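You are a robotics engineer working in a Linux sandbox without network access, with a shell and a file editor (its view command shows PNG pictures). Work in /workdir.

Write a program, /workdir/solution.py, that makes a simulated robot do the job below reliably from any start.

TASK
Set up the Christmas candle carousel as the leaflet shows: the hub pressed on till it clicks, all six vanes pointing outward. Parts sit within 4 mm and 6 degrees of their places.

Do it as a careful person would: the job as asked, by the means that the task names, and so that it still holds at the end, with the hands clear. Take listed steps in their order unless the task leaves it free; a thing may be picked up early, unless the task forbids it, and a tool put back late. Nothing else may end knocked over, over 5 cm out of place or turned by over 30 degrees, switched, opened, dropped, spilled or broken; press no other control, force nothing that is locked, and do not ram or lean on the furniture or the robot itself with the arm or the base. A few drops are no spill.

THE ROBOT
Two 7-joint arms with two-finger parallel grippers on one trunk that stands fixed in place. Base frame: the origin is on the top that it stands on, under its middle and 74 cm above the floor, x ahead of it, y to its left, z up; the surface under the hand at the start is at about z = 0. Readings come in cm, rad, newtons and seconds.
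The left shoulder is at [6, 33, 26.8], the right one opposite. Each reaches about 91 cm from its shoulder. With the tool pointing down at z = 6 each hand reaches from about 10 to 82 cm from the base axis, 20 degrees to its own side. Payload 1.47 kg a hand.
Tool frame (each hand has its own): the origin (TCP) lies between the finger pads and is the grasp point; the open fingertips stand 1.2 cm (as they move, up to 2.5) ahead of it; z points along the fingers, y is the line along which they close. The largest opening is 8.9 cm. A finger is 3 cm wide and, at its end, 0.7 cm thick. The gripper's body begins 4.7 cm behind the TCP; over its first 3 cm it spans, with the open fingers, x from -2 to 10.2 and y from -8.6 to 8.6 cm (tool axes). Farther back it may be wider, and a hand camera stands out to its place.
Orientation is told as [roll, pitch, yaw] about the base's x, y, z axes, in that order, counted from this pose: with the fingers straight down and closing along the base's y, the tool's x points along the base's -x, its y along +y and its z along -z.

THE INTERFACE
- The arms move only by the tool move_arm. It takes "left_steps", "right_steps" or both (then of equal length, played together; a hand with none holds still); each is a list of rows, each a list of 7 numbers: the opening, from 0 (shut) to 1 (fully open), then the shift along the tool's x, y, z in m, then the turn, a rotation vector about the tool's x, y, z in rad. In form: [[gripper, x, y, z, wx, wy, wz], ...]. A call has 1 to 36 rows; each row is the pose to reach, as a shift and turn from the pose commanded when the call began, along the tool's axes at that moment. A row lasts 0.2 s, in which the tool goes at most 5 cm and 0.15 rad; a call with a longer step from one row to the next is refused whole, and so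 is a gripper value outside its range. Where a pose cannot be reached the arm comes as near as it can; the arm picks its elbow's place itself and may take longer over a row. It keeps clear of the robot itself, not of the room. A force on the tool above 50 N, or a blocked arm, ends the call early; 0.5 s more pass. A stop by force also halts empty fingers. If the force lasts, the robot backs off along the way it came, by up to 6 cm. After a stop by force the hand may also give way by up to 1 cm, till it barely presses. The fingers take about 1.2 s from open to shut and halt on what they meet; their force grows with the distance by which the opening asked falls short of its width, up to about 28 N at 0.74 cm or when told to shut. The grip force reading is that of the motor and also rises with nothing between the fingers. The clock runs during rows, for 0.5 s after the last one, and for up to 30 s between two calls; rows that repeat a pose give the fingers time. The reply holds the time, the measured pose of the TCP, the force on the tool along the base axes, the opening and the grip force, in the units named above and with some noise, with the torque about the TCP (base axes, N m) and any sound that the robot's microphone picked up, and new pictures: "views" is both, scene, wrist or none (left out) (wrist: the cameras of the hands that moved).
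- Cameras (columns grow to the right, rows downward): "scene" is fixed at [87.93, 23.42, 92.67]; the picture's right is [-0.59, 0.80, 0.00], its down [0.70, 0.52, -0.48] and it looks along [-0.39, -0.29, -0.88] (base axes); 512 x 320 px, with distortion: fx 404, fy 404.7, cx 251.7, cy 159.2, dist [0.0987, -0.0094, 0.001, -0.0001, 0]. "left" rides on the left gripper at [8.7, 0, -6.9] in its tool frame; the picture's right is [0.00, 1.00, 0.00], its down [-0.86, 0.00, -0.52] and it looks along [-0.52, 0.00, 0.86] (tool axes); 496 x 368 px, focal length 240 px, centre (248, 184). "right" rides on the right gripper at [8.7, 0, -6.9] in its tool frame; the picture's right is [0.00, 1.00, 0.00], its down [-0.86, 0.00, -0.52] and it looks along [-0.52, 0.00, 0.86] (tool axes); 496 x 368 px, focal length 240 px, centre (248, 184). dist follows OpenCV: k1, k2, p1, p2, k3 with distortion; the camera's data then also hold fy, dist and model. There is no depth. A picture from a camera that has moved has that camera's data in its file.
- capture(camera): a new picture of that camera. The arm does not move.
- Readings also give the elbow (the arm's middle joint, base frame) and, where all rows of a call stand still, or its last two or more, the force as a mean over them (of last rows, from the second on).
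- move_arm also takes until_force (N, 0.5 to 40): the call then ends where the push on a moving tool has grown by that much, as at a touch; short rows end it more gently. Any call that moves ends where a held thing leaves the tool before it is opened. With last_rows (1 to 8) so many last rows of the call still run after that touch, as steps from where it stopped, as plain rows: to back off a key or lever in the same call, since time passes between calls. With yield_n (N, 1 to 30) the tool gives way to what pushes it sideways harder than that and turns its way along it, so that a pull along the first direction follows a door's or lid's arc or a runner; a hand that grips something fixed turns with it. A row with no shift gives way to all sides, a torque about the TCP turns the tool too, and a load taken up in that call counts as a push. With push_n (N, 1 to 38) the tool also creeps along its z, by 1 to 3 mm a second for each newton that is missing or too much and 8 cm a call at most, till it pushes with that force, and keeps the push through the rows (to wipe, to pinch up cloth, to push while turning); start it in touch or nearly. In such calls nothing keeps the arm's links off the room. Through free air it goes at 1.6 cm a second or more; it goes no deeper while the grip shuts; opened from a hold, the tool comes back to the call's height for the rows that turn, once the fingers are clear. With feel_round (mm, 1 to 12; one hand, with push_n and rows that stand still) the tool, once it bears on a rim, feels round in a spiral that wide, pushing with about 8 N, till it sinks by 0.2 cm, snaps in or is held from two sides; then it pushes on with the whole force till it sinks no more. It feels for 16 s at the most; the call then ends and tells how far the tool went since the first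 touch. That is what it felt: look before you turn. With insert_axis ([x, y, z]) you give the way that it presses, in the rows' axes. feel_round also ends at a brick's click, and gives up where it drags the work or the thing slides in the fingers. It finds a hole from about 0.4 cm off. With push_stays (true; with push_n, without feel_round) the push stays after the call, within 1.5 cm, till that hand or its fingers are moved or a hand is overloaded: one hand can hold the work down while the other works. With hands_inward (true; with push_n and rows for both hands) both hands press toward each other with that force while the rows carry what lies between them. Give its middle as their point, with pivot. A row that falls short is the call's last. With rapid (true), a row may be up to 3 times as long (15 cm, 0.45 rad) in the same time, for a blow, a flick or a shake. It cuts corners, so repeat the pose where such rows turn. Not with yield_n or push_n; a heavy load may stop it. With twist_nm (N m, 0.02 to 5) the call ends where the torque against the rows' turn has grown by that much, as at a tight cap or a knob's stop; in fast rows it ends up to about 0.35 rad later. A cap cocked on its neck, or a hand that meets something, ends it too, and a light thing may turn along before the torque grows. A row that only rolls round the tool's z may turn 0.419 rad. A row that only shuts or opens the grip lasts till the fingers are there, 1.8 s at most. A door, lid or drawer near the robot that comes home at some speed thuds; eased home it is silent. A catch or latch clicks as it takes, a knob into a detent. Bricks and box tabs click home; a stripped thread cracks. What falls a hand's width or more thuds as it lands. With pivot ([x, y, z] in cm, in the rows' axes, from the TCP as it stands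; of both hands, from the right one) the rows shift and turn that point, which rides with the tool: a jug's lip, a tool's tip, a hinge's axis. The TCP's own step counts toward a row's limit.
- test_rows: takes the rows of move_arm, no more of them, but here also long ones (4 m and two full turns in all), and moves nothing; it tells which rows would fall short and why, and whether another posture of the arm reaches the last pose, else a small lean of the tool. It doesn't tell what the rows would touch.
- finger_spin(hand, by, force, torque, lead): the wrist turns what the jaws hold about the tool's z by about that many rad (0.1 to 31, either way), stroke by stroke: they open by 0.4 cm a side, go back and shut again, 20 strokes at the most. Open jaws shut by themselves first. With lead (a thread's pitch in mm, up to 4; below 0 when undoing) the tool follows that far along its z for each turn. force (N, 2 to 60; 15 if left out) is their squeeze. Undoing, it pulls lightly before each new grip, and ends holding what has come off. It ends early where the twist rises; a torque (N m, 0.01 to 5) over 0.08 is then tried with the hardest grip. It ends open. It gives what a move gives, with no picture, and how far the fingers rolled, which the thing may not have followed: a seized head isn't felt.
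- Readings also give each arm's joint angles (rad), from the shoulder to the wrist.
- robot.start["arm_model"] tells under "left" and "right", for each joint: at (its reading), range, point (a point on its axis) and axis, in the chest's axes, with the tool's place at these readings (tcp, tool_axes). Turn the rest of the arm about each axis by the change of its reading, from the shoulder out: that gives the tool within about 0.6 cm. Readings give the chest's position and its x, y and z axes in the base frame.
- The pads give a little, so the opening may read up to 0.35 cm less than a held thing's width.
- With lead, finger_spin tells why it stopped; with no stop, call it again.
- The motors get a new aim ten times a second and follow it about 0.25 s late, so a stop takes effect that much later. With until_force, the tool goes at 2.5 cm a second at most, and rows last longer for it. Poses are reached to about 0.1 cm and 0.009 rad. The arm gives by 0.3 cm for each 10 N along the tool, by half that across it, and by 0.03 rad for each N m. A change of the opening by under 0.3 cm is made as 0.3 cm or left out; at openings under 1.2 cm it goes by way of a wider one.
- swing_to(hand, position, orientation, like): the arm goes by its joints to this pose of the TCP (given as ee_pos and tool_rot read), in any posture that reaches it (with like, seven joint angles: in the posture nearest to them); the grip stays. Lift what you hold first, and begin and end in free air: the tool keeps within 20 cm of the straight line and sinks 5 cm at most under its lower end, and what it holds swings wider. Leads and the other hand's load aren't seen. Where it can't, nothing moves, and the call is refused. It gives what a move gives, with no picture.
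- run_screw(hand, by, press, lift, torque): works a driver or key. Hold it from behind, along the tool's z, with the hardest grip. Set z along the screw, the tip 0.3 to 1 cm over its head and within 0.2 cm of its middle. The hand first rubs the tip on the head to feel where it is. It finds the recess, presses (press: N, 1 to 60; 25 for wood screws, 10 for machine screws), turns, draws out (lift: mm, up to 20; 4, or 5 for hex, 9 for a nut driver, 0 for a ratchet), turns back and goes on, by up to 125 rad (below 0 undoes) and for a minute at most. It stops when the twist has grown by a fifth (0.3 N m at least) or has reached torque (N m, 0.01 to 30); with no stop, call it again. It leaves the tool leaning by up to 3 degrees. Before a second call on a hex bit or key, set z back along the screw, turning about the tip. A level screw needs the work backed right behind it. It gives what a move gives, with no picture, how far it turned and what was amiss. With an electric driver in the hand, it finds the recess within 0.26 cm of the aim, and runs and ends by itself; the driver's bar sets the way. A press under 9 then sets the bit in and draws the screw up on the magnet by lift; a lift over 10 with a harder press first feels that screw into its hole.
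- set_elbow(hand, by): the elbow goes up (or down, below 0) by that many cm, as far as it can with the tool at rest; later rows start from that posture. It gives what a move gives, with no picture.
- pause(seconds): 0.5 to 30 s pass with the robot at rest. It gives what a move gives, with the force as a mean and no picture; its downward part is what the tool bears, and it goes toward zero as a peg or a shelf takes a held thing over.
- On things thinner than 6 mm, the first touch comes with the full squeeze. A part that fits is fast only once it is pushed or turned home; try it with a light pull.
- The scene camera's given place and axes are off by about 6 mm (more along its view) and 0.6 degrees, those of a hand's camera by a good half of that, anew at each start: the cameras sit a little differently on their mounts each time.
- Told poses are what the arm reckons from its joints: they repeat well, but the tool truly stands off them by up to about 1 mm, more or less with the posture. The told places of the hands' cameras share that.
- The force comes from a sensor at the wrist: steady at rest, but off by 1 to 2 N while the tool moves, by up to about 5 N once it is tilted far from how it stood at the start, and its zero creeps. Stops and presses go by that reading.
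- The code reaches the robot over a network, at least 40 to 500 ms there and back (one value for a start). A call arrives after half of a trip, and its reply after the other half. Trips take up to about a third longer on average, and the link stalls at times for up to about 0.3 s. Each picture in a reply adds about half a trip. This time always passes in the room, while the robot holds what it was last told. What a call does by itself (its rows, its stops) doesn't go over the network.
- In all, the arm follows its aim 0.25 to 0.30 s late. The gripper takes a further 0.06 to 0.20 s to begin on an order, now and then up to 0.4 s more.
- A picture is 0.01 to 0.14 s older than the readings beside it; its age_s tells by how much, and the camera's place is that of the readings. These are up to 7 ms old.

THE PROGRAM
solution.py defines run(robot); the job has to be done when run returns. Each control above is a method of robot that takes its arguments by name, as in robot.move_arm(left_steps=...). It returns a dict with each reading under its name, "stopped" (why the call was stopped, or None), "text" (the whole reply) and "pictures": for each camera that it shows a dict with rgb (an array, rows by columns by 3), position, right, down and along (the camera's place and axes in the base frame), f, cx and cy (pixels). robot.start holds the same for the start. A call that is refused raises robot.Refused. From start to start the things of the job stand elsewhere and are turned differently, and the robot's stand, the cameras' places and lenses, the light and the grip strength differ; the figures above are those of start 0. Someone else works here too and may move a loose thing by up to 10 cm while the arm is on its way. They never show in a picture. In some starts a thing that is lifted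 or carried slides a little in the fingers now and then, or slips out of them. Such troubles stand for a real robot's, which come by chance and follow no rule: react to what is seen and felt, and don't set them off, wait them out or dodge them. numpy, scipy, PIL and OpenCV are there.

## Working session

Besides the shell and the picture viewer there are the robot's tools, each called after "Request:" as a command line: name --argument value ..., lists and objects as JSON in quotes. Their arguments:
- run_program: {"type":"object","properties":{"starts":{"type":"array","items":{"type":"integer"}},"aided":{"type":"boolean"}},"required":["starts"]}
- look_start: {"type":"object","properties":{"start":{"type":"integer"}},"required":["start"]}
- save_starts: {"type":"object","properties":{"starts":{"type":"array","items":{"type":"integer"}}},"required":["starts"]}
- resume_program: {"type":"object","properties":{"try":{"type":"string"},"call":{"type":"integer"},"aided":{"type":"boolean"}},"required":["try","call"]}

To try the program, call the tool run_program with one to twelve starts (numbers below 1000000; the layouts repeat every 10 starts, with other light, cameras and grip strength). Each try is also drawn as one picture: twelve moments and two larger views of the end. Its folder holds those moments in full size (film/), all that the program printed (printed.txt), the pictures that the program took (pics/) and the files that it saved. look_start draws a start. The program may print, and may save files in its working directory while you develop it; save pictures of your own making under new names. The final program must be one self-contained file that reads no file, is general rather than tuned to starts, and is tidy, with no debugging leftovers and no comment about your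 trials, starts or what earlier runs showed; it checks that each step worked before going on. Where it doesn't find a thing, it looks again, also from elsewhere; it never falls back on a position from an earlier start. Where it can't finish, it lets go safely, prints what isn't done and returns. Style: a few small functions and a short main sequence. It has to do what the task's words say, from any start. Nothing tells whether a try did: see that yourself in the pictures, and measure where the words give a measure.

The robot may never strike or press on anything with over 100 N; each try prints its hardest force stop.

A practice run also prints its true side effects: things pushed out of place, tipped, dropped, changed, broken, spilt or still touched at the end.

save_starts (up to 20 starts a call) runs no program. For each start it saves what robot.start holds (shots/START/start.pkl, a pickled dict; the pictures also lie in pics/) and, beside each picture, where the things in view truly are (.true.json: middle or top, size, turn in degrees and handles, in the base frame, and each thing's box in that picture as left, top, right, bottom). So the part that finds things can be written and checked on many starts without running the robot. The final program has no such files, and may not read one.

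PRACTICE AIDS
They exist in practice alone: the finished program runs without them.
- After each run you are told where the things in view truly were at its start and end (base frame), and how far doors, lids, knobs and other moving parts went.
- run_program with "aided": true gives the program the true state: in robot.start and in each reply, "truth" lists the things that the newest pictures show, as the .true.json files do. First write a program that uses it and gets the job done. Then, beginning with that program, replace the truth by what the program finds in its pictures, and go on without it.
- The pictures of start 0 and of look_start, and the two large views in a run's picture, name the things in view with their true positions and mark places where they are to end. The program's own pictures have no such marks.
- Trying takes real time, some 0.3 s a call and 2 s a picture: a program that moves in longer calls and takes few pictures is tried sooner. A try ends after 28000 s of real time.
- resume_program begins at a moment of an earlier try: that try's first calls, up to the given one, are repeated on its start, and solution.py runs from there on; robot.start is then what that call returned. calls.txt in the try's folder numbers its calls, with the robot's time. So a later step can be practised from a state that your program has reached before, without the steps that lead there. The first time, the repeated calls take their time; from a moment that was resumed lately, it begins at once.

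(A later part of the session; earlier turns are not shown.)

```bash
cd /workdir && ls && cat build.sh && wc -l solution.py src/*.py && awk 'length>120 {print FILENAME": "FNR": "length}' src/*.py
```

```text
__pycache__
build.sh
dev.py
devhook.py
dv.py
explib.py
extra.py
fake.py
inject.py
m1.py
m2.py
m3.py
m4.py
m5.py
mkresume.py
pics
resume.py
runs
scan.py
shots
slips.py
solution.py
src
src_011
src_013
src_014
src_015
src_017
start0
t_along.py
t_col.py
t_end.py
t_find.py
t_gap.py
t_hold.py
t_hold2.py
t_hover.py
t_joint.py
t_joint2.py
t_leaf.py
t_mem.py
t_mid.py
t_rel.py
t_shares.py
t_stat.py
t_survey.py
t_sv.py
t_sv2.py
t_sv3.py
t_vane.py
t_vane2.py
t_vane3.py
tools.py
v
yaws.py
#!/bin/bash
cd /workdir; cat src/*.py > solution.py; for f in "$@"; do cat $f >> solution.py; done; python3 -m py_compile solution.py && wc -l solution.py
  1092 solution.py
    89 src/a_geom.py
   130 src/b_parts.py
   244 src/c_fit.py
   205 src/d_arm.py
   424 src/e_job.py
  2184 total
src/b_parts.py: 102: 122
src/c_fit.py: 23: 121
src/c_fit.py: 170: 128
src/c_fit.py: 206: 124
src/e_job.py: 138: 125
src/e_job.py: 396: 121
src/e_job.py: 422: 130
```

```bash
cd /workdir && sed -n 1,560p solution.py
```

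```text
"""Assembles the candle carousel in the leaflet's order.

Lengths are in cm. A pose is a 4 x 4 matrix. Parts are found by colour, measured by fitting
their outlines to the hand cameras' pictures, and seated by touch.
"""
from itertools import product

import cv2
import numpy as np
from scipy.spatial import ConvexHull
from scipy.spatial.transform import Rotation

rad = np.radians
TURN = 2 * np.pi


# ---------------------------------------------------------------- poses

def pose(at=(0, 0, 0), turn=(0, 0, 0)):
    """Pose from a position and a rotation vector."""
    matrix = np.eye(4)
    matrix[:3, :3] = Rotation.from_rotvec(turn).as_matrix()
    matrix[:3, 3] = at
    return matrix


def upright(at, yaw=0.0):
    return pose(at, (0, 0, yaw))


def shift(x=0.0, y=0.0, z=0.0):
    return pose((x, y, z))


def tool_pose(at, yaw, pitch=0.0, roll=0.0):
    """Pose of a tool, from the angles that the robot reports."""
    return pose(at, Rotation.from_euler("xyz", [roll, pitch, yaw]).as_rotvec()) @ np.diag([-1.0, 1, -1, 1])


def inv(matrix):
    return np.linalg.inv(matrix)


def apply(matrix, points):
    return np.asarray(points, float) @ matrix[:3, :3].T + matrix[:3, 3]


def distance(first, second):
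    return np.linalg.norm((first - second)[:3, 3])


def turn_of(matrix):
    return Rotation.from_matrix(matrix[:3, :3]).as_rotvec()


def angle_between(first, second):
    return np.linalg.norm(turn_of(inv(first) @ second))


def yaw_of(matrix):
    return np.arctan2(matrix[1, 0], matrix[0, 0])


def lean_of(matrix):
    return np.arccos(np.clip(matrix[2, 2], -1, 1))


def wrap(angle, period=TURN):
    return (angle + period / 2) % period - period / 2


def ring(radius, z, x=0.0, y=0.0, count=32):
    angle = np.arange(count) * TURN / count
    return np.column_stack([x + radius * np.cos(angle), y + radius * np.sin(angle), np.full(count, float(z))])


def lathe(*profile, x=0.0, y=0.0):
    """Corners of a round convex solid, from (radius, height) pairs."""
    return np.vstack([ring(radius, z, x, y, 48 if radius > 3 else 20) for radius, z in profile])


def oblong(xs, ys, z):
    return np.array([(xs[0], ys[0], z), (xs[1], ys[0], z), (xs[1], ys[1], z), (xs[0], ys[1], z)], float)


def block(xs, ys, zs):
    return np.vstack([oblong(xs, ys, z) for z in zs])


# ---------------------------------------------------------------- the parts

# Ranges, each with the lower and upper bounds of log(red / green) and log(green / blue).
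COLOURS = {"wood": [((0.18, 0.40), (0.50, 0.80))], "mat": [((-0.20, -0.30), (0.12, 0.08))],
           "red": [((0.52, -0.20), (2.50, 0.90))], "green": [((-2.00, 0.20), (-0.05, 2.00))],
           "ivory": [((0.08, 0.14), (0.32, 0.38))],
           "glossy red": [((0.25, -0.20), (0.90, 0.28)), ((0.90, -0.20), (2.50, 0.55))]}


class Solid:
    """A convex body that shows an outline and hides what lies behind it."""

    def __init__(self, corners):
        self.corners = corners
        self.planes = np.unique(ConvexHull(corners).equations.round(5), axis=0)

    def hides(self, eye, points, margin=-0.04):
        height = self.planes[:, :3] @ eye + self.planes[:, 3] - margin
        slope = (points - eye) @ self.planes[:, :3].T
        crossing = -height / np.where(np.abs(slope) < 1e-9, 1e-9, slope)
        enter = np.where(slope < 0, crossing, 0).max(axis=1)
        leave = np.where(slope >= 0, crossing, 1).min(axis=1)
        return enter < np.minimum(leave, 1)


class Shape:
    """A kind of part, with its origin at its foot.

    marks: rims and holes on its faces. probes: (colour, least share, points) by which it is searched for.
    period: the turn after which it looks the same, 0 if it is round. rest: height of its foot in the kit.
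    grip, width, lean: where the TCP goes, the width there, and the tool's pitch.
    depth: how far it goes into or over its seat.
    """

    def __init__(self, name, solids, marks, probes, period, rest, spacing, step=0.3,
                 grip=None, width=0.0, lean=0.0, depth=0.0, holes=()):
        self.name, self.solids, self.marks = name, [Solid(corners) for corners in solids], marks
        self.probes, self.period, self.rest, self.spacing, self.step = probes, period, rest, spacing, step
        self.grip, self.width, self.lean, self.depth, self.holes = grip, width, lean, depth, holes
        self.points = surface_points(self.solids)
        self.height = self.points[:, 2].max()

    def flat(self, slide, turn):
        """Spreads for a part that stands level."""
        return slide, slide, 0, 0, 0, turn if self.period else 0

    def free(self, slide, rise, tilt, turn):
        return slide, slide, rise, tilt, tilt, turn if self.period else 0


def surface_points(solids):
    """Corners, with points between them on the solids that have few."""
    clouds = [solid.corners for solid in solids]
    between = [(part * cloud[:, None] + (1 - part) * cloud).reshape(-1, 3)
               for cloud in clouds if len(cloud) <= 16 for part in (0.1, 0.2, 0.3, 0.4, 0.5)]
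    return np.unique(np.vstack(clouds + between).round(1), axis=0)


def on_axis(*heights):
    return [(0, 0, z) for z in heights]


ON_MAT = ("mat", 0.2, ring(5, 0, count=12))
SOCKETS = [(0, -7.5), (0, 7.5)]
CUPS = [(x, y) for x in (6.5, -6.5) for y in (-6.5, 6.5)]
BASE = Shape(
    "base",
    [lathe((11.53, 0.2), (11.53, 1.7), (11.25, 2.1)), lathe((1.38, 2.1), (1.38, 4.3))]
    + [lathe((1.38, 2.1), (1.38, 3.47), x=x, y=y) for x, y in SOCKETS]
    + [lathe((r, low), (r, high), x=x, y=y) for x, y in CUPS for r, low, high in ((1.59, 2.1, 2.3), (0.95, 2.3, 3.66))],
    [ring(1.38, 4.3), ring(0.38, 4.3, count=12)] + [ring(r, 3.47, x, y, 16) for x, y in SOCKETS for r in (1.38, 0.53)],
    [("red", 0.3, [(dx, y, 3.4) for _, y in SOCKETS for dx in (-1, 1)]),
     ("wood", 0.6, ring(10, 2.1, count=6)), ("mat", 0.4, ring(13, 0, count=12))],
    period=np.pi, rest=1.0, spacing=10, step=0.6)

TREE_HOLES = [(3.56, 0), (-3.56, 0)]
TURNTABLE = Shape(
    "turntable",
    [lathe((5.2, 2.22), (5.2, 3.15)), lathe((0.65, 3.15), (0.65, 9.95), (0.4, 10.3)),
     lathe((0.3, 10.3), (0.3, 17.2), (0.2, 17.4)), lathe((0.2, 0), (0.3, 0.2), (0.3, 2.22))],
    [ring(5.2, 3.15, count=48)] + [ring(0.36, 3.15, x, y, 12) for x, y in TREE_HOLES],
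    [("red", 0.5, on_axis(6, 8.5)), ("ivory", 0.5, ring(4.4, 3.15, count=8))],
    period=np.pi, rest=1.3, spacing=6, grip=(0, 0, 15.0), width=0.6, depth=2.2,
    holes=[(x, y, 3.15) for x, y in TREE_HOLES])

TREE = Shape(
    "tree",
    [lathe((1.19, 0.82), (1.19, 2.0)), lathe((1.22, 2.0), (0.77, 3.05)), lathe((1.03, 3.05), (0.52, 4.2)),
     lathe((0.77, 4.2), (0.05, 5.82)), lathe((0.25, 0), (0.32, 0.15), (0.32, 0.82))], [],
    [("green", 0.7, on_axis(1.5, 2.5, 3.5, 4.5)), ON_MAT],
    period=0, rest=1.4, spacing=2.4, grip=(-0.5, 0, 3.85), width=2.4, lean=rad(-22), depth=0.82)

PILLAR = Shape(
    "pillar",
    [lathe((0.4, 0), (0.5, 0.2), (0.5, 1.3)), lathe((0.89, 1.3), (0.89, 2.3)), lathe((0.87, 3.2), (0.87, 11)),
     lathe((0.89, 12.2), (0.89, 13.1)), lathe((0.5, 13.1), (0.5, 14.25), (0.35, 14.5))], [ring(0.89, 13.1, count=16)],
    [("wood", 0.75, on_axis(3, 6, 9, 11, 13)), ON_MAT],
    period=0, rest=1.4, spacing=3, grip=(0, 0, 12.3), width=1.8, depth=1.3)

BEAM = Shape(
    "beam", [block((-9.5, 9.5), (-1.4, 1.4), (0, 1.4))],
    [oblong((-9.5, 9.5), (-1.4, 1.4), 1.4)] + [ring(r, 1.4, x, 0, 12) for r, x in ((0.52, -7.5), (0.35, 0), (0.52, 7.5))],
    [("glossy red", 0.6, [(x, 0, 1.4) for x in xs]) for xs in ((-8.6, 8.6), (-5.5, -2, 2, 5.5))],
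    period=np.pi, rest=1.0, spacing=4, step=0.5, grip=(0, 0, 2.8), width=2.8, depth=4.2)

CANDLE = Shape(
    "candle", [lathe((0.6, 0), (0.69, 0.15), (0.69, 6.48), (0.2, 7.22))], [],
    [("ivory", 0.6, on_axis(3, 4.2, 5.4, 6.5)), ON_MAT],
    period=0, rest=1.0, spacing=2, grip=(-0.4, 0, 6.2), width=1.4, lean=rad(-12), depth=1.65)

VANE_HOLES = [upright((0, 0, 0), k * TURN / 6) @ shift(2.6) for k in range(6)]
HUB = Shape(
    "hub", [lathe((3.75, 0), (3.75, 2)), lathe((0.73, 2), (0.73, 3.17), (0.33, 3.78))],
    [ring(3.75, 2, count=48)] + [apply(hole, oblong((-0.365, 0.365), (-0.365, 0.365), 2)) for hole in VANE_HOLES],
    [("green", 0.6, ring(3.3, 2, count=6))],
    period=TURN / 6, rest=1.0, spacing=5, step=0.4, grip=(0, 0, 2.6), width=7.5, depth=1.5,
    holes=[apply(hole, (0, 0, 2)) for hole in VANE_HOLES])

BLADE = pose((0, 0, 1.87), (-0.42, 0, 0))
BLADE_EDGE = [(4.82, 0.87), (9.12, 3.3), (10.35, 2.14), (10.85, 0.2)]
VANE = Shape(
    "vane",
    [block((-0.34, 0.34), (-0.34, 0.34), (0, 1.32)), block((-0.57, 5.12), (-0.58, 0.58), (1.32, 2.48)),
     apply(BLADE, [(x, side * y, z) for x, y in BLADE_EDGE for side in (-1, 1) for z in (-0.12, 0.15)])],
    [oblong((-0.57, 5.12), (-0.58, 0.58), 2.48), apply(BLADE, ring(1.03, 0.15, 8.58, 0, 20))],
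    [("red", 0.5, apply(BLADE, [(8.58, 0, 0.15)])),
     ("wood", 0.8, np.vstack([apply(BLADE, ring(1.7, 0.15, 8.5, 0, 6)), [(x, 0, 2.48) for x in (0, 2, 4, 5.5)]]))],
    period=TURN, rest=2.3, spacing=5, step=0.4, grip=(1.5, 0, 4.1), width=1.2, depth=1.32)


# ---------------------------------------------------------------- measuring

def finger_solids(gap):
    tip = 2.5 - 1.3 * (gap / 8.9) ** 3
    return [Solid(block((-1.6, 1.6), sorted((side * inner, side * outer)), zs))
            for side in (-1, 1)
            for inner, outer, zs in ((gap / 2, gap / 2 + 0.9, (-4, tip)), (gap / 2, gap / 2 + 2.6, (-6, tip - 3)))]


class View:
    """One picture. `mount` corrects the camera's told pose and is shared by all views of a hand."""

    def __init__(self, picture, mount, tool=None, gap=8.9):
        self.picture, self.mount, self.tool = picture, mount, tool
        self.fingers = [] if tool is None else finger_solids(gap)
        axes = np.column_stack([picture[name] for name in ("right", "down", "along")])
        self.told = pose(picture["position"], Rotation.from_matrix(axes).as_rotvec())
        self.rgb = cv2.GaussianBlur(np.asarray(picture["rgb"], np.float32), (0, 0), 0.7)
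        self.slopes = [cv2.Sobel(self.rgb, -1, dx, 1 - dx, scale=0.125) for dx in (1, 0)]
        self.hue = -np.diff(np.log(self.rgb + 3), axis=2)
        self.clear = np.pad(np.ones(np.array(self.rgb.shape[:2]) - 4, np.float32), 2)
        for finger in self.fingers:
            cv2.fillConvexPoly(self.clear, cv2.convexHull(self.project(apply(tool, finger.corners)).astype(np.int32)), 0)

    def camera(self):
        return self.told @ pose(self.mount[:3], self.mount[3:])

    def project(self, points):
        local = apply(inv(self.camera()), points)
        flat = local[..., :2] / np.maximum(local[..., 2:], 0.5)
        lens = self.picture
        if "dist" in lens:
            square = np.minimum((flat ** 2).sum(axis=-1, keepdims=True), 2)
            flat = flat * (1 + lens["dist"][0] * square + lens["dist"][1] * square ** 2)
        return flat * (lens["f"], lens.get("fy", lens["f"])) + (lens["cx"] - 0.5, lens["cy"] - 0.5)

    def shows(self, points):
        """Which points lie inside the picture and are not behind the fingers."""
        pixels = self.project(points)
        seen = ((pixels > 4) & (pixels < np.array(self.rgb.shape[1::-1]) - 5)).all(axis=1)
        for finger in self.fingers:
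            into = inv(self.tool)
            seen &= ~finger.hides(apply(into, self.camera()[:3, 3]), apply(into, points), 0.05)
        return seen

    def likeness(self, pixels, colour):
        """From 0 to 1: how well these pixels have the colour."""
        hue = sample(self.hue, pixels)
        outside = np.min([np.maximum(low - hue, hue - high).max(axis=-1) for low, high in COLOURS[colour]], axis=0)
        return np.clip(1 - outside / 0.08, 0, 1)

    def edge_strength(self, pixels, normals):
        """Colour step across the normals at these pixels."""
        dx, dy = (sample(image, pixels) for image in self.slopes)
        nx, ny = normals[..., :1], normals[..., 1:]
        across, along = np.linalg.norm(dx * nx + dy * ny, axis=-1), np.linalg.norm(dx * ny - dy * nx, axis=-1)
        return np.maximum(across - 0.5 * along, 0)

    def edge_weight(self, pixels, strength):
        """From 0 to 1: how far a step of this strength stands out of the grain."""
        grain = 1.4 + 0.045 * sample(self.rgb, pixels).mean(axis=-1)
        return strength ** 2 / (strength ** 2 + grain ** 2)


def sample(image, pixels):
    flat = pixels.reshape(-1, 1, 2).astype(np.float32)
    values = [cv2.remap(image, flat[i:i + 30000], None, cv2.INTER_LINEAR, borderMode=cv2.BORDER_REPLICATE)
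              for i in range(0, len(flat), 30000)]
    return np.concatenate(values).reshape(pixels.shape[:-1] + image.shape[2:])


def hidden(view, points, bodies, margin=0.1):
    """Which points lie behind one of the bodies, given as (shape, pose) and grown by the margin."""
    behind = np.zeros(len(points), bool)
    for shape, where in bodies:
        eye, local = apply(inv(where), view.camera()[:3, 3]), apply(inv(where), points)
        for solid in shape.solids:
            behind |= solid.hides(eye, local, margin)
    return behind


def outline(view, shape, where, others=()):
    """Visible points on the shape's edges (in its own frame) and their normals in the picture."""
    loops = [solid.corners[cv2.convexHull(view.project(apply(where, solid.corners)).astype(np.float32),
                                          returnPoints=False)[:, 0]] for solid in shape.solids] + shape.marks
    starts, ends = np.vstack(loops), np.vstack([np.roll(loop, -1, axis=0) for loop in loops])
    run = view.project(apply(where, ends)) - view.project(apply(where, starts))
    length = np.linalg.norm(run, axis=1) + 1e-6
    count = np.clip(np.round(length / 2.5), 1, 60).astype(int)
    edge = np.repeat(np.arange(len(count)), count)
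    part = np.concatenate([(np.arange(n) + 0.5) / n for n in count])[:, None]
    points = starts[edge] + part * (ends - starts)[edge]
    normals = (run[:, ::-1] * (1, -1) / length[:, None])[edge]
    placed = apply(where, points)
    seen = (view.shows(placed) & (length[edge] > 0.5)
            & ~hidden(view, placed, [(shape, where)], -0.04) & ~hidden(view, placed, others))
    return points[seen], normals[seen]


def nearest_edges(view, pixels, normals, reach):
    """For each outline point the best edge along its normal: its offset in pixels and a weight."""
    steps = np.arange(-reach - 0.5, reach + 0.6, 0.5)
    strength = view.edge_strength(pixels[:, None] + steps[:, None] * normals[:, None], normals[:, None])
    middle = strength[:, 1:-1]
    peaks = (middle >= strength[:, :-2]) & (middle > strength[:, 2:])
    best = 1 + np.argmax(peaks * np.sqrt(middle) * np.exp(-(steps[1:-1] / reach) ** 2), axis=1)
    before, at, after = (strength[np.arange(len(best)), best + k] for k in (-1, 0, 1))
    offset = steps[best] + np.clip(0.25 * (before - after) / np.minimum(before - 2 * at + after, -1e-6), -0.5, 0.5)
    return offset, peaks.any(axis=1) * view.edge_weight(pixels, at)


NARROW = (5, 4, 3, 2, 2, 1.5)  # how far edges are looked for in each round of a fit, in pixels
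WIDE = (14, 11, 8, 6) + NARROW[1:]


def adjust(sights, values, spreads, reaches=NARROW):
    """Fits `values` so that outlines lie on edges; `spreads` says how far each is trusted to be off.

    sights(values) lists (view, shape, pose, others). Returns the values and the share of edges found.
    """
    values, spreads = np.array(values, float), np.array(spreads, float)
    first, free, share = values.copy(), np.flatnonzero(spreads), 0.0
    for reach in reaches:
        edges = [outline(*sight) for sight in sights(values)]

        def across(trial):
            return np.concatenate([(view.project(apply(where, points)) * normals).sum(axis=1)
                                   for (view, _, where, _), (points, normals) in zip(sights(trial), edges)])

        found = [nearest_edges(view, view.project(apply(where, points)), normals, reach)
                 for (view, _, where, _), (points, normals) in zip(sights(values), edges) if len(points)]
        if sum(len(offset) for offset, _ in found) < 12:
            return first, 0.0
        offset, weight = (np.concatenate(column) for column in zip(*found))
        slope = np.column_stack([(across(values + 1e-3 * spreads * (np.arange(len(values)) == i)) - across(values))
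                                 / 1e-3 for i in free])
        moved, step, miss = (values - first)[free] / spreads[free], np.zeros(len(free)), offset
        for _ in range(4):
            trust = 0.3 * weight / (1 + (miss / (0.3 * reach)) ** 2)
            step = np.linalg.solve(slope.T * trust @ slope + np.eye(len(free)), slope.T * trust @ offset - moved)
            miss = offset - slope @ step
        values[free] += step * spreads[free]
        share = np.mean(weight * (np.abs(miss) < 0.9))
    sights(values)
    return values, share


def refine(shape, views, where, spreads, others=(), about=None, **options):
    """Improves a pose. `spreads` are three shifts and three turns in the frame `about` (default: its own)."""
    about = where if about is None else about
    rest = inv(about) @ where

    def moved(values):
        return about @ pose(values[:3], values[3:]) @ rest

    values, share = adjust(lambda values: [(view, shape, moved(values), others) for view in views],
                           np.zeros(6), spreads, **options)
    return moved(values), share


def best_fit(fits):
    return max(fits, key=lambda fit: fit[1])


def turn_to_holes(view, where, holes, others, reach):
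    """Turns a pose about its axis, by up to `reach`, till the holes lie on the darkest spots."""
    def darkness(turned):
        middles = apply(turned, holes)
        shown = view.shows(middles) & ~hidden(view, middles, others)
        inside, outside = (np.log(3 + sample(view.rgb, view.project(middles[:, None] + ring(radius, 0, count=10))).mean(axis=2))
                           for radius in (0.17, 0.6))
        return (shown * (np.percentile(outside, 30, axis=1) - inside.mean(axis=1))).sum()

    return max((where @ upright((0, 0, 0), yaw) for yaw in np.arange(-reach, reach, rad(1))), key=darkness)


# ---------------------------------------------------------------- finding

def placed_points(spots, points):
    """Points of a shape for each of the spots (x, y, z, yaw)."""
    cos, sin = np.cos(spots[:, 3:]), np.sin(spots[:, 3:])
    x, y, z = np.transpose(points)
    return spots[:, None, :3] + np.stack([cos * x - sin * y, sin * x + cos * y, z + 0 * cos], axis=-1)


def colour_scores(views, spots, colour, points):
    total, seen = 0, 0
    for view in views:
        pixels = view.project(placed_points(spots, points))
        clear = sample(view.clear, pixels)
        total, seen = total + (clear * view.likeness(pixels, colour)).sum(axis=1), seen + clear.sum(axis=1)
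    return total / np.maximum(seen, len(points))


def edge_scores(views, spots, shape):
    """How well the outline meets edges at each spot; spots that lie close together share one outline."""
    total, seen = np.zeros(len(spots)), np.zeros(len(spots))
    tiles = np.unique(np.round(spots / (6, 6, 1, 0.4)), axis=0, return_inverse=True)[1].ravel()
    for members in (np.flatnonzero(tiles == tile) for tile in range(tiles.max() + 1)):
        middle = spots[members].mean(axis=0)
        for view in views:
            points, normals = outline(view, shape, upright(middle[:3], middle[3]))
            if len(points) > 8:
                every = 1 + len(points) // 60
                pixels = view.project(placed_points(spots[members], points[::every]))
                total[members] += every * view.edge_weight(pixels, view.edge_strength(pixels, normals[::every])).sum(axis=1)
                seen[members] += len(points)
    return total / np.maximum(seen, 40)


def coloured_spots(shape, views, around, reach):
    """Rows of x, y, z, yaw and a score for the places that have the shape's colours."""
    xs, ys = (around[i] + np.arange(-reach[i], reach[i], shape.step) for i in (0, 1))
    for yaw in np.arange(0, shape.period - 0.01, rad(6)) if shape.period else [0.0]:
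        spots = np.stack(np.meshgrid(xs, ys, shape.rest, yaw, 1.0), axis=-1).reshape(-1, 5)
        for colour, least, points in shape.probes:
            if len(spots):
                score = colour_scores(views, spots[:, :4], colour, points)
                spots[:, 4] *= score
                spots = spots[score > least]
        yield spots


def search(shape, views, around, reach, count=1):
    """Poses of up to `count` parts of this shape that stand within `reach` (x, y) of a point, best first."""
    spots, colours = np.hsplit(np.vstack(list(coloured_spots(shape, views, around, reach))), [4])
    if not len(spots):
        return []
    scores, fits, found = colours.ravel() ** 0.5 * edge_scores(views, spots, shape), [], []
    for _ in range(4 * count + 3):
        if not scores.any():
            break
        best = spots[np.argmax(scores)]
        where, share = refine(shape, views, upright(best[:3], best[3]), shape.flat(0.4, 0.08))
        spot = np.array([[*where[:3, 3], yaw_of(where)]])
        colour = np.prod([colour_scores(views, spot, colour, points) for colour, _, points in shape.probes])
        fits += [(share * colour, where)] if share > 0.3 else []
        scores[np.linalg.norm(spots[:, :2] - best[:2], axis=1) < 0.4 * shape.spacing] = 0
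    for _, where in sorted(fits, key=lambda fit: -fit[0]):
        if all(distance(where, other) > shape.spacing for other in found):
            found.append(where)
    return found[:count]


# ---------------------------------------------------------------- moving

FINGERTIP = 2.55  # from the TCP, when shut


class Trouble(Exception):
    """A step did not go as planned."""


class Part:
    def __init__(self, shape, where):
        self.shape, self.pose, self.seated = shape, where, False
        self.carried = []  # the parts that are seated on this one
        self.grip = None  # the tool's pose for taking it, in its own frame
        self.home = self.origin = where  # where it was first seen, and where it was last taken from
        self.failed = []  # grasps that did not work where it now is

    def move(self, where):
        for part in self.carried:
            part.move(where @ inv(self.pose) @ part.pose)
        self.pose = where

    def grasp(self):
        return self.pose @ self.grip


def raised(where, height):
    return shift(z=height) @ where


def heading(tool):
    return np.arctan2(-tool[0, 1], tool[1, 1])


def blend(start, end, part, swing=0.0):
    """The pose `part` of the way from start to end, going `swing` round the vertical on the way."""
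    rest = turn_of(inv(upright((0, 0, 0), swing) @ start) @ end)
    between = upright((0, 0, 0), swing * part) @ start @ pose(turn=rest * part)
    between[:3, 3] = (1 - part) * start[:3, 3] + part * end[:3, 3]
    return between


def line(start, end, step):
    count = int(np.ceil(max(distance(start, end) / step, angle_between(start, end) / 0.13, 1)))
    return [blend(start, end, k / count) for k in range(1, count + 1)]


def gripper_points(gap):
    """The lowest points of the fingers, their links, the body and the camera, in the tool's frame."""
    half = gap / 2
    fingers = [(x, side * y, z) for x in (-1.6, 0, 1.6) for side in (-1, 1)
               for y, z in ((half, 2.5), (half + 0.8, 2.5), (half + 2.2, -0.3), (half + 4.2, -2.5))]
    body = [(x, y, z) for xs, half_width, z in (((-2.5, 3), 4.7, -4.3), ((3, 10.8), 1.4, -6.5), ((-5.8, -2.5), 3, -8.1))
            for x in np.linspace(*xs, 6) for y in np.linspace(-half_width, half_width, 7)]
    return np.vstack([fingers, body])


class Skyline:
    """Map of the heights of parts, each widened by a margin."""

    CORNER, CELL = np.array([0.0, -90.0]), 0.25

    def __init__(self, parts, margin, floor):
        heights = np.full((720, 400), floor, np.float32)
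        bodies = [apply(part.pose, solid.corners) for part in parts for solid in part.shape.solids]
        for body in sorted(bodies, key=lambda corners: corners[:, 2].max()):
            cv2.fillConvexPoly(heights, cv2.convexHull(self.cells(body)), max(floor, float(body[:, 2].max())))
        size = 2 * round(margin / self.CELL) + 1
        self.heights = cv2.dilate(heights, cv2.getStructuringElement(cv2.MORPH_ELLIPSE, (size, size)))

    def cells(self, points):
        return np.round((points[:, :2] - self.CORNER) / self.CELL).astype(np.int32)

    def clearance(self, points):
        column, row = np.clip(self.cells(points), 0, (399, 719)).T
        return (points[:, 2] - self.heights[row, column]).min()


class Arm:
    def __init__(self, robot, side):
        self.robot, self.side, self.sign = robot, side, 1 if side == "left" else -1
        self.shoulder = np.add(robot.start["chest position"], robot.start["arm_model"][side]["point"][0])
        self.mount, self.opening = np.zeros(6), 1.0
        self.load, self.hold = None, None  # the part in the fingers and its pose in the tool's frame
        self.sounds = []
        self.read(robot.start)
        self.command = self.pose  # rows count from the commanded pose, which the readings scatter about

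    def read(self, reply):
        roll, pitch, yaw = reply[self.side + "_tool_rot"]
        self.pose = tool_pose(reply[self.side + "_ee_pos"], yaw, pitch, roll)
        self.gap, self.force = reply[self.side + "_finger_gap"], np.array(reply[self.side + "_contact_force"])
        self.joints = reply[self.side + "_joint angles"]
        self.sounds += [str(reply["heard"])] if reply.get("heard") else []
        if self.load:
            self.load.move(self.pose @ self.hold)
```

```bash
cd /workdir && sed -n 560,1100p solution.py
```

```text
    def holds(self, shape):
        return abs(self.gap - shape.width) < 0.35

    def clicked(self):
        return any(word in sound for sound in self.sounds for word in ("snap", "click"))

    def look(self):
        return View(self.robot.capture(camera=self.side)["pictures"][self.side], self.mount, self.pose, self.gap)

    def send(self, control, **arguments):
        """Returns whether a touch that was asked for ended the move. Any other stop is trouble."""
        try:
            reply = control(**arguments)
        except self.robot.Refused as refusal:
            raise Trouble(f"a move was refused: {refusal}")
        self.read(reply)
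        if reply["stopped"]:
            self.command = self.pose
            if "as much as was asked" not in reply["stopped"]:
                raise Trouble(reply["stopped"])
        return bool(reply["stopped"])

    def call(self, poses, **options):
        """One call with a row for each pose. Returns whether a touch ended it."""
        steps = [inv(self.command) @ where for where in poses + poses[-1:]]
        rows = [[float(v) for v in (self.opening, *step[:3, 3] / 100, *turn_of(step))] for step in steps]
        force = self.force
        touched = self.send(self.robot.move_arm, **{self.side + "_steps": rows}, **options)
        if touched or "push_n" in options:
            self.command = self.pose
        elif self.force[2] - force[2] > 2:
            self.command = poses[-1]
        else:
            error = distance(self.pose, poses[-1])
            self.command = blend(poses[-1], self.pose, max(0.25, error ** 2 / (error ** 2 + 0.015)))
        return touched

    def follow(self, poses, **options):
        """Goes through the poses. Returns whether a touch that was asked for ended it."""
        while poses:
            turns_far = max(angle_between(self.command, where) for where in poses[:35]) > 2.9
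            count = 20 if turns_far else 35
            if self.call(poses[:count], **options):
                return True
            poses = poses[count:]
        return False

    def go(self, target, step=3.0, **options):
        return self.follow(line(self.command, target, step), **options)

    def reach(self, target, step=1.5):
        """Goes straight to a pose in free air and makes sure of being there."""
        for _ in range(3):
            self.go(target, step)
            if distance(self.pose, target) < 0.15:
                return
        if distance(self.pose, target) > 0.3:
            raise Trouble(f"the {self.side} arm does not reach")

    def set_gap(self, gap):
        self.opening = min(gap / 8.9, 1.0)
        self.follow([self.command])

    def wrist(self, tool):
        """From the shoulder to the wrist."""
        return apply(tool, (0, 0, -24.7)) - self.shoulder

    def twist(self, tool):
        """The tool's heading, counted from the one at which the last joint is in the middle of its range."""
        x, y, _ = self.wrist(tool)
        return wrap(heading(tool) - np.pi - np.arctan2(y, x))

    def swing_towards(self, target):
        """The turn round the vertical that keeps the last joint within its range."""
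        joint = self.sign * self.joints[6]
        rough = self.twist(target) - joint - wrap(self.twist(self.pose) - joint)
        return rough + wrap(heading(target) - heading(self.pose) - rough)

    def lift_elbow(self):
        """An elbow that leans aside would wind the shoulder round to its end as the arm stretches."""
        if abs(self.joints[2]) > 0.55:
            self.send(self.robot.set_elbow, hand=self.side, by=15)

    def travel(self, target, parts):
        """Goes up, over whatever stands in the way, and down to the target."""
        self.lift_elbow()
        skyline = Skyline([part for part in parts if part is not self.load], margin=2.0, floor=8.5)
        body = gripper_points(max(self.gap, 8.9 * self.opening))
        if self.load:
            body = np.vstack([body, apply(self.hold, self.load.shape.points)])
        swing = self.swing_towards(target)
        count = int(max(np.linalg.norm((target - self.pose)[:2, 3]) / 1.0, abs(swing) / 0.06,
                        angle_between(self.pose, target) / 0.06)) + 1
        way = [blend(self.pose, target, k / count, swing) for k in range(count + 1)]
        level = np.array([where[2, 3] for where in way])
        need = level + [max(0, 1.5 - skyline.clearance(apply(where, body))) for where in way]
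        need = (need - 0.8 * np.abs(np.subtract.outer(range(count + 1), range(count + 1)))).max(axis=1)
        need = np.minimum(np.maximum.accumulate(need), np.maximum.accumulate(need[::-1])[::-1])
        way = [raised(where, lift) for where, lift in zip(way, need - level)]
        way = [self.command] + way[:-1:2] + [way[-1]]
        self.follow([where for start, end in zip(way, way[1:]) for where in line(start, end, 3.2)])
        if distance(way[-1], target) > 0.01 and self.go(target, 0.5, until_force=8):
            self.go(way[-1])
            raise Trouble(f"the {self.side} hand met something on its way down")
        if distance(self.pose, target) > 1.0:
            raise Trouble(f"the {self.side} arm does not reach")


# ---------------------------------------------------------------- the bench

KIT = {TURNTABLE: 1, TREE: 2, PILLAR: 2, BEAM: 1, CANDLE: 4, HUB: 1, VANE: 6}
FLAT = (BEAM, HUB)  # these lie on the mat; the others stand in racks


class Bench:
    """The two arms and what is known of the parts."""

    def __init__(self, robot):
        self.robot, self.arms = robot, [Arm(robot, "left"), Arm(robot, "right")]
        self.base, self.parts = None, []

    def loose(self, shape):
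        return [part for part in self.parts if part.shape is shape and not part.seated]

    def around(self, part):
        """The parts that may hide this one."""
        return [(other.shape, other.pose) for other in self.parts if other is not part and other is not self.base
                and np.linalg.norm((other.pose - part.pose)[:2, 3]) < 16]

    def measure(self, part, views, spreads, **options):
        """The part's pose as these views show it, and the share of its outline that they bear out."""
        shape, others = part.shape, self.around(part)
        where, share = refine(shape, views, part.pose, spreads, others, **options)
        if len(part.carried) < len(shape.holes):
            where = turn_to_holes(views[-1], where, shape.holes, others, shape.period / 2)
            where, share = refine(shape, views, where, spreads, others, **options)
        return where, share

    def park(self, arm):
        rest = tool_pose(arm.shoulder * (1, 1.3, 0) + (38, 0, 30), np.pi)
        if distance(arm.pose, rest) > 2:
            arm.travel(rest, self.parts)

    def make_room(self, arm):
        self.park(self.arms[arm is self.arms[0]])

    def view_from(self, arm, offset, yaw=np.pi, pitch=0.0):
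        """A picture from a place told from the middle of the base."""
        arm.travel(tool_pose(self.base.pose[:3, 3] + offset, yaw, pitch), self.parts)
        return arm.look()


def find_base(bench):
    def views():
        for arm in bench.arms:
            yield View(bench.robot.start["pictures"][arm.side], arm.mount, arm.pose)
        for arm in bench.arms:
            bench.park(arm)
        yield View(bench.robot.capture(camera="scene")["pictures"]["scene"], np.zeros(6))
        for arm in bench.arms:
            bench.make_room(arm)
            arm.travel(tool_pose((54, 14 * arm.sign, 32), np.pi), [])
            yield arm.look()

    for view in views():
        for where in search(BASE, [view], (50, 0), (22, 45)):
            if view.shows(apply(where, BASE.points)).mean() > 0.7:
                return Part(BASE, upright(where[:3, 3], wrap(yaw_of(where), np.pi)))
    raise Trouble("the base was not found")


def calibrate(bench, arm):
    """Works out how the hand's camera sits, from views all round the base. Returns the views."""
    bench.make_room(arm)
    close = [bench.view_from(arm, (-2.5 * np.cos(yaw), -2.5 * np.sin(yaw), height), yaw)
             for yaw, height in zip(arm.sign * rad([90, 180, 270, 180]), (21, 13, 21, 24))]
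    wide = [bench.view_from(arm, (5, arm.sign * side, 29)) for side in (14, 34)]
    start = (search(BASE, close[3:], bench.base.pose[:2, 3], (4, 4)) or [bench.base.pose])[0]

    def sights(values):
        arm.mount[:] = values[:6]
        bench.base.pose = start @ pose(values[6:9], values[9:])
        return [(view, BASE, bench.base.pose, ()) for view in close + wide[:1]]

    _, share = adjust(sights, np.zeros(12), [0.4] * 3 + [0.008] * 3 + [0.6, 0.6, 0.02, 0.002, 0.002, 0.03], WIDE)
    if share < 0.45:
        raise Trouble(f"the {arm.side} camera could not be calibrated")
    return close + wide


def survey(bench, views):
    """Finds all the loose parts, looking again from elsewhere for any that are missing."""
    for yaw in (None, 135, 225):
        for arm in bench.arms if yaw else ():
            bench.make_room(arm)
            views = views + [bench.view_from(arm, (3, 24 * arm.sign, 27), rad(yaw))]
        for shape, count in KIT.items():
            if len(bench.loose(shape)) < count:
                found = search(shape, views, bench.base.pose[:2, 3], (22, 50), count)
                bench.parts = [part for part in bench.parts if part.shape is not shape]
                bench.parts += [Part(shape, where) for where in found]
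        missing = [shape.name for shape, count in KIT.items() if len(bench.loose(shape)) < count]
        if not missing:
            return
    raise Trouble("not found: " + ", ".join(missing))


# ---------------------------------------------------------------- one part

def alike(shape, where):
    """The poses in which a part is the same as in this one."""
    return [where @ upright((0, 0, 0), yaw) for yaw in np.arange(0, TURN - 0.01, shape.period or TURN / 12)]


def turned_like(part, where):
    return min(alike(part.shape, where), key=lambda same: angle_between(same, part.pose))


def open_gap(shape):
    return min(shape.width + 1.6, 8.9)


def grips(shape):
    """The ways to hold a shape, each with a cost. The beam's ends serve when its middle is hemmed in."""
    usual = tool_pose(shape.grip, 0, shape.lean)
    others = {VANE: [(tool_pose(shape.grip, np.pi), 15)], BEAM: [(shift(x) @ usual, 200) for x in (-8.2, 8.2)]}
    return [(usual, 0)] + others.get(shape, [])


def strain(arm, take, put):
    """Grows with the reach, which lowers the elbow towards the leaflet, and with the twist of the wrist."""
    reaches = np.array([np.linalg.norm(arm.wrist(tool)[:2]) - 0.3 * arm.wrist(tool)[2] for tool in (take, put)])
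    twists = np.array([arm.twist(take), arm.twist(put)])
    return (reaches.max() + 3 * max(reaches.max() - 62, 0) + 0.3 * reaches.sum() + abs(twists[0] - twists[1])
            + np.abs(twists).sum() + 40 * np.maximum(np.abs(twists) - 2.3, 0).sum())


def failures(part, tool):
    """How often a grasp like this one has not worked."""
    return sum(distance(tool, other) < 1.5 and abs(wrap(heading(tool) - heading(other), np.pi)) < 0.4
               for other in part.failed)


def plan(bench, shape, host, seats):
    """Chooses the nearest part with room for the gripper, and the arm, grip and seat that strain least."""
    goals = [seat @ upright((0, 0, 0), yaw) for seat in seats for yaw in ((0,) if shape.period in (0, TURN) else (0, np.pi))]
    parts = sorted(bench.loose(shape), key=lambda part: distance(part.pose, host.pose))
    in_the_way = [part for part, seat in product(parts, seats) if distance(part.pose, host.pose @ seat) < 1.5]
    for margin, part in product((1.0, 0.25), in_the_way or parts):
        skyline, options = Skyline([other for other in bench.parts if other is not part], margin, floor=-9.0), []
        for where, (grip, cost) in product(alike(shape, part.pose), grips(shape)):
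            room = skyline.clearance(apply(where @ grip, gripper_points(open_gap(shape))))
            cost += 20 * max(0, 1 - room) + 500 * failures(part, where @ grip)
            options += [(cost + strain(arm, where @ grip, host.pose @ goal @ grip), where, grip, arm, goal)
                        for goal, arm in product(goals, bench.arms) if room > 0]
        if options:
            _, part.pose, part.grip, arm, goal = min(options, key=lambda option: option[0])
            return part, arm, goal
    raise Trouble(f"there is no room to take a {shape.name}")


def relocate(bench, part):
    """Searches for a part that may have been moved or dropped."""
    arm = min(bench.arms, key=lambda arm: np.linalg.norm(arm.shoulder - part.pose[:3, 3]))
    known = [other.pose for other in bench.parts if other is not part and other.shape is part.shape]
    x, y, _ = (part.pose - bench.base.pose)[:3, 3]
    bench.make_room(arm)
    views = []
    for reach, places in ((14, ((-6, 180), (3, 180), (12, 180))), (25, ((12, 150), (0, 150), (0, 210)))):
        views += [bench.view_from(arm, (x / 2, y + side * arm.sign, 27), rad(yaw), rad(15)) for side, yaw in places]
        for where in search(part.shape, views, part.pose[:2, 3], (reach, reach), len(known) + 1):
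            if all(distance(where, other) > 1.5 for other in known):
                part.failed = part.failed if distance(where, part.pose) < 0.5 else []
                return part.move(turned_like(part, where))
    raise Trouble(f"the {part.shape.name} is not to be found standing")


def hover(shape):
    """How far the hand rises to clear a part and see it."""
    return max(6, shape.height - shape.grip[2] + 4)


def close_on(bench, arm, part):
    """Looks at the part from above, goes down to it and shuts the fingers. Returns what went wrong, if anything."""
    shape, view = part.shape, arm.look()
    where, share = best_fit(bench.measure(part, [view], shape.flat(0.2, 0.03), reaches=way) for way in (NARROW, WIDE))
    if share < 0.4 or distance(where, part.pose) > 0.6:
        return f"the {shape.name} is not seen where it was"
    part.pose = part.origin = where
    if not arm.go(raised(part.grasp(), 4), 0.5, until_force=6):
        arm.go(part.grasp(), 0.5, until_force=6)
    if distance(arm.pose, part.grasp()) > 0.3:
        return f"the fingers met something beside the {shape.name}"
    arm.set_gap(0)
    if not arm.holds(shape):
        arm.set_gap(open_gap(shape))
        return f"the fingers missed the {shape.name}"
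    return None


def pick(bench, arm, part):
    arm.opening = open_gap(part.shape) / 8.9
    arm.travel(raised(part.grasp(), hover(part.shape)), bench.parts)
    fault = close_on(bench, arm, part)
    if fault:
        part.failed.append(part.grasp())
        raise Trouble(fault)
    x, _, z = (inv(arm.pose) @ part.grasp())[:3, 3]
    arm.load, arm.hold = part, shift(x, 0, z) @ inv(part.grip)
    arm.go(raised(arm.pose, 3), 0.5)


def check_middle(bench, arm, view):
    """A flat part that was moved along the fingers is still caught by them, but not by its middle."""
    part = arm.load
    holds = [shift(x) @ arm.hold for x in np.arange(-9, 9.1, 0.5) if abs(x) < part.shape.points[:, 0].max()]
    shares = [refine(part.shape, [view], arm.pose @ hold, part.shape.free(0.15, 0.1, 0.02, 0.002), bench.around(part),
                     reaches=NARROW[2:])[1] for hold in holds]
    if max(shares) > shares[len(holds) // 2] + 0.08:
        hold = holds[np.argmax(shares)]
        part.origin, arm.hold = part.origin @ inv(arm.hold) @ hold, hold
        raise Trouble(f"the {part.shape.name} is not held by its middle")


def check_hold(bench, arm, view):
    """Measures how the part sits in the fingers, where it may have slid down or swung between the pads."""
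    part, pads = arm.load, arm.pose @ shift(z=1.2)
    spin = 0.03 if part.shape in (TURNTABLE, HUB) else 0.002
    droop = 0.04 if part.shape is VANE else 0.004
    where, share = bench.measure(part, [view], (0.05, 0.12, 0.05, 0.02, droop, spin), about=pads)
    guesses = [raised(pads @ pose(turn=(0, swing, 0)) @ inv(pads) @ where, -slide)
               for slide, swing in product((0, 0.7), rad([0, -3.5, 3.5, -9, 9, -16, 16]))]
    slid, better = best_fit(refine(part.shape, [view], guess, (0.06, 0.12, 0.5, 0.02, 0.08, spin), bench.around(part),
                                   about=pads, reaches=WIDE[2:]) for guess in guesses)
    if better > share + 0.1 and (distance(slid, where) > 0.25 or angle_between(slid, where) > rad(2)):
        where, share = slid, better
    if share < 0.25:
        raise Trouble(f"the {part.shape.name} is not held as it should be")
    part.pose, arm.hold = where, inv(arm.pose) @ where


def aim(bench, arm, host, seat):
    """Brings the part near its seat and measures both in one picture."""
    shape = arm.load.shape
    aside = {BEAM: shift(y=5 * arm.sign), HUB: shift(x=6)}.get(shape, shift())
    if shape is VANE and arm.load.grip[0, 0] > 0:
        aside = shift(-2.6, 6.5)
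    spreads = (0.1, 0.1, 0, 0, 0, 0.005) if host is bench.base else host.shape.free(0.1, 0.03, 0.01, 0.05)
    for _ in range(2):
        arm.travel(raised(host.pose @ seat @ aside @ inv(arm.hold), shape.depth + 3), bench.parts)
        if not arm.holds(shape):
            raise Trouble(f"the {shape.name} has slipped")
        view = arm.look()
        where, share = bench.measure(host, [view], spreads)
        if share > 0.4:
            host.move(where)
            if shape in FLAT:
                check_middle(bench, arm, view)
            return check_hold(bench, arm, view)
        relocate(bench, bench.base)
    raise Trouble(f"the {host.shape.name} is not to be seen")


NUDGES = [(0, 0), (0, 0), (1, 0), (-1, 0), (0, 1), (0, -1), (2, 0), (-2, 0), (0, 2), (0, -2)]


def lower(arm, where, nudge):
    """Lowers the load to a pose, by touch. Returns whether it came to rest there; if not, it is lifted again."""
    tool, depth = where @ inv(arm.hold), arm.load.shape.depth
    tool[:3, 3] += apply(upright((0, 0, 0), heading(tool)), (0.1 * nudge[0], 0.08 * nudge[1], 0))
    arm.reach(raised(tool, depth + 0.5))
    if arm.go(raised(tool, -0.8), 0.1, until_force=6) and arm.pose[2, 3] - tool[2, 3] < 0.35:
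        return True
    arm.go(raised(tool, depth + 1))
    return False


def insert(bench, arm, host, seat):
    """Lowers the load into its seat. Where it lands on the rim it is tried again, a little aside."""
    for nudge in NUDGES:
        aim(bench, arm, host, seat)
        if lower(arm, host.pose @ seat, nudge):
            return
    raise Trouble(f"the {arm.load.shape.name} does not go in")


def square_up(bench, arm, host):
    """The rotor turns at a touch. This turns it back to the leaflet's heading, by the part just put in."""
    off = wrap(yaw_of(host.pose) - yaw_of(bench.base.pose) - TURN / 4 * (host.shape is HUB), host.shape.period)
    if host.shape.holes and abs(off) > rad(1.5):
        back = upright(host.pose[:3, 3], -off) @ shift(*-host.pose[:3, 3])
        arm.follow([blend(arm.command, back @ arm.command, k / 6) for k in range(1, 7)], until_force=6)
        host.move(back @ host.pose)


def release(arm):
    shape, arm.load = arm.load.shape, None
    arm.set_gap(open_gap(shape))
    arm.go(raised(arm.pose, hover(shape)), 1.0)


def in_place(bench, arm, part, goal):
    """Whether a part that has been let go sits at the goal. In doubt it is looked at again from aside."""
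    above = arm.pose
    for aside in (None, (0, 4 * arm.sign), (-4, 0)):
        if aside:
            arm.travel(shift(*aside) @ above, bench.parts)
        where, share = bench.measure(part, [arm.look()], part.shape.free(0.1, 0.1, 0.015, 0.04))
        if share > 0.4:
            part.pose = where
            turned = angle_between(where, goal) if part.shape.period else lean_of(where)
            if distance(where, goal) < 0.35 and turned < rad(5.5):
                return True
    return False


def put_down(bench, arm, where):
    """Stands the load in its rack, or lays it on the mat."""
    shape, tool = arm.load.shape, where @ inv(arm.hold)
    arm.travel(raised(tool, shape.depth + 3), bench.parts)
    if shape in FLAT or not any(lower(arm, where, nudge) for nudge in NUDGES[1:]):
        arm.go(raised(tool, -0.8), 0.1, until_force=4)
    release(arm)


def empty_hand(bench, arm):
    """Puts back what the hand still holds, and draws the hand up."""
    if not arm.load:
        return arm.go(raised(arm.pose, 4), 0.5, until_force=8)
    arm.set_gap(0)
    if arm.gap < 0.3:
        return release(arm)
    put_down(bench, arm, arm.load.origin)


def fit_one(bench, arm, part, host, seat):
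    bench.make_room(arm)
    pick(bench, arm, part)
    if part.shape is BEAM and part.grip[0, 3]:  # held by an end: first to where its middle can be taken
        part.failed.clear()
        return put_down(bench, arm, turned_like(part, part.home))
    arm.sounds.clear()
    insert(bench, arm, host, seat)
    square_up(bench, arm, host)
    release(arm)
    part.seated = in_place(bench, arm, part, host.pose @ seat)


def install(bench, shape, host, seats):
    """Fills the seats, which are told in the host's frame, with parts of this shape. Returns the last."""
    for _ in range(len(seats) + 7):
        part, arm, seat = plan(bench, shape, host, seats)
        try:
            fit_one(bench, arm, part, host, seat)
        except Trouble as trouble:
            print("Trying again:", trouble)
            empty_hand(bench, arm)
            relocate(bench, part)
        if part.seated:
            host.carried.append(part)
            seats = [other for other in seats if distance(other, seat) > 1]
        if not seats:
            return part
    raise Trouble(f"a {shape.name} could not be fitted")


def press_home(bench, hub):
    """Presses on the hub's knob with the shut fingers, harder and harder, till it clicks."""
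    arm = min(bench.arms, key=lambda arm: distance(arm.pose, hub.pose))
    on_knob = tool_pose(apply(hub.pose, (0, 0, HUB.height + FINGERTIP)), heading(arm.pose))
    for _ in range(3):
        arm.reach(raised(on_knob, 1))
        arm.set_gap(0)
        arm.go(raised(on_knob, -1), 0.1, until_force=6)
        for force in (15, 25, 33, 38, 38):
            if not arm.clicked():
                arm.follow([arm.command] * 8, push_n=force)
        arm.go(raised(on_knob, 4), 0.5)
        if arm.clicked():
            return print("The hub has clicked.")
    raise Trouble("the hub does not click")


# ---------------------------------------------------------------- the job

def seat_at(shape, x, y, top, yaw=0.0):
    """The seat in a hole whose rim is at `top`. A round part is held with the camera away from `yaw`."""
    return upright((x, y, top - shape.depth), yaw)


def assemble(bench):
    base = bench.base
    turntable = install(bench, TURNTABLE, base, [seat_at(TURNTABLE, 0, 0, 4.3)])
    tree = install(bench, TREE, turntable, [seat_at(TREE, x, y, 3.15, np.arctan2(-y, -x)) for x, y in TREE_HOLES])
    install(bench, PILLAR, base, [seat_at(PILLAR, x, y, 3.47, np.arctan2(-y, -x)) for x, y in SOCKETS])
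    beam = install(bench, BEAM, base, [upright((0, 0, 15.27), TURN / 4)])
    for side in (CUPS[:2], CUPS[2:]):
        install(bench, CANDLE, base, [seat_at(CANDLE, x, y, 3.66, np.arctan2(0, -x)) for x, y in side])
    # The hub turns with the trees once it is on, so it is set square to them.
    x, y = (inv(beam.pose) @ tree.pose)[:2, 3]
    hub = install(bench, HUB, beam, [seat_at(HUB, 0, 0, 4.3, np.arctan2(x, -y))])
    press_home(bench, hub)
    # The side away from the waiting vanes is filled first, so that no blade stands over them.
    holes = sorted(VANE_HOLES, key=lambda hole: -sum(distance(hub.pose @ hole, vane.pose) for vane in bench.loose(VANE)))
    for side in (holes[:3], holes[3:]):
        install(bench, VANE, hub, [hole @ seat_at(VANE, 0, 0, 2.0) for hole in side])


def withdraw(bench):
    """Leaves both hands empty and clear of the carousel."""
    for arm in bench.arms:
        try:
            if arm.load:
                empty_hand(bench, arm)
            bench.park(arm)
        except Trouble as trouble:
            print(f"The {arm.side} arm could not be parked:", trouble)


def run(robot):
    bench = Bench(robot)
    try:
        bench.base = find_base(bench)
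        bench.parts = [bench.base]
        survey(bench, [view for arm in bench.arms for view in calibrate(bench, arm)])
        assemble(bench)
        print("The carousel is set up.")
    except Trouble as trouble:
        fitted = [part.shape for part in bench.parts if part.seated]
        missing = [f"{count - fitted.count(shape)} x {shape.name}" for shape, count in KIT.items() if fitted.count(shape) < count]
        print(f"Not finished: {trouble}. Still to be fitted: {', '.join(missing)}.")
    withdraw(bench)
```

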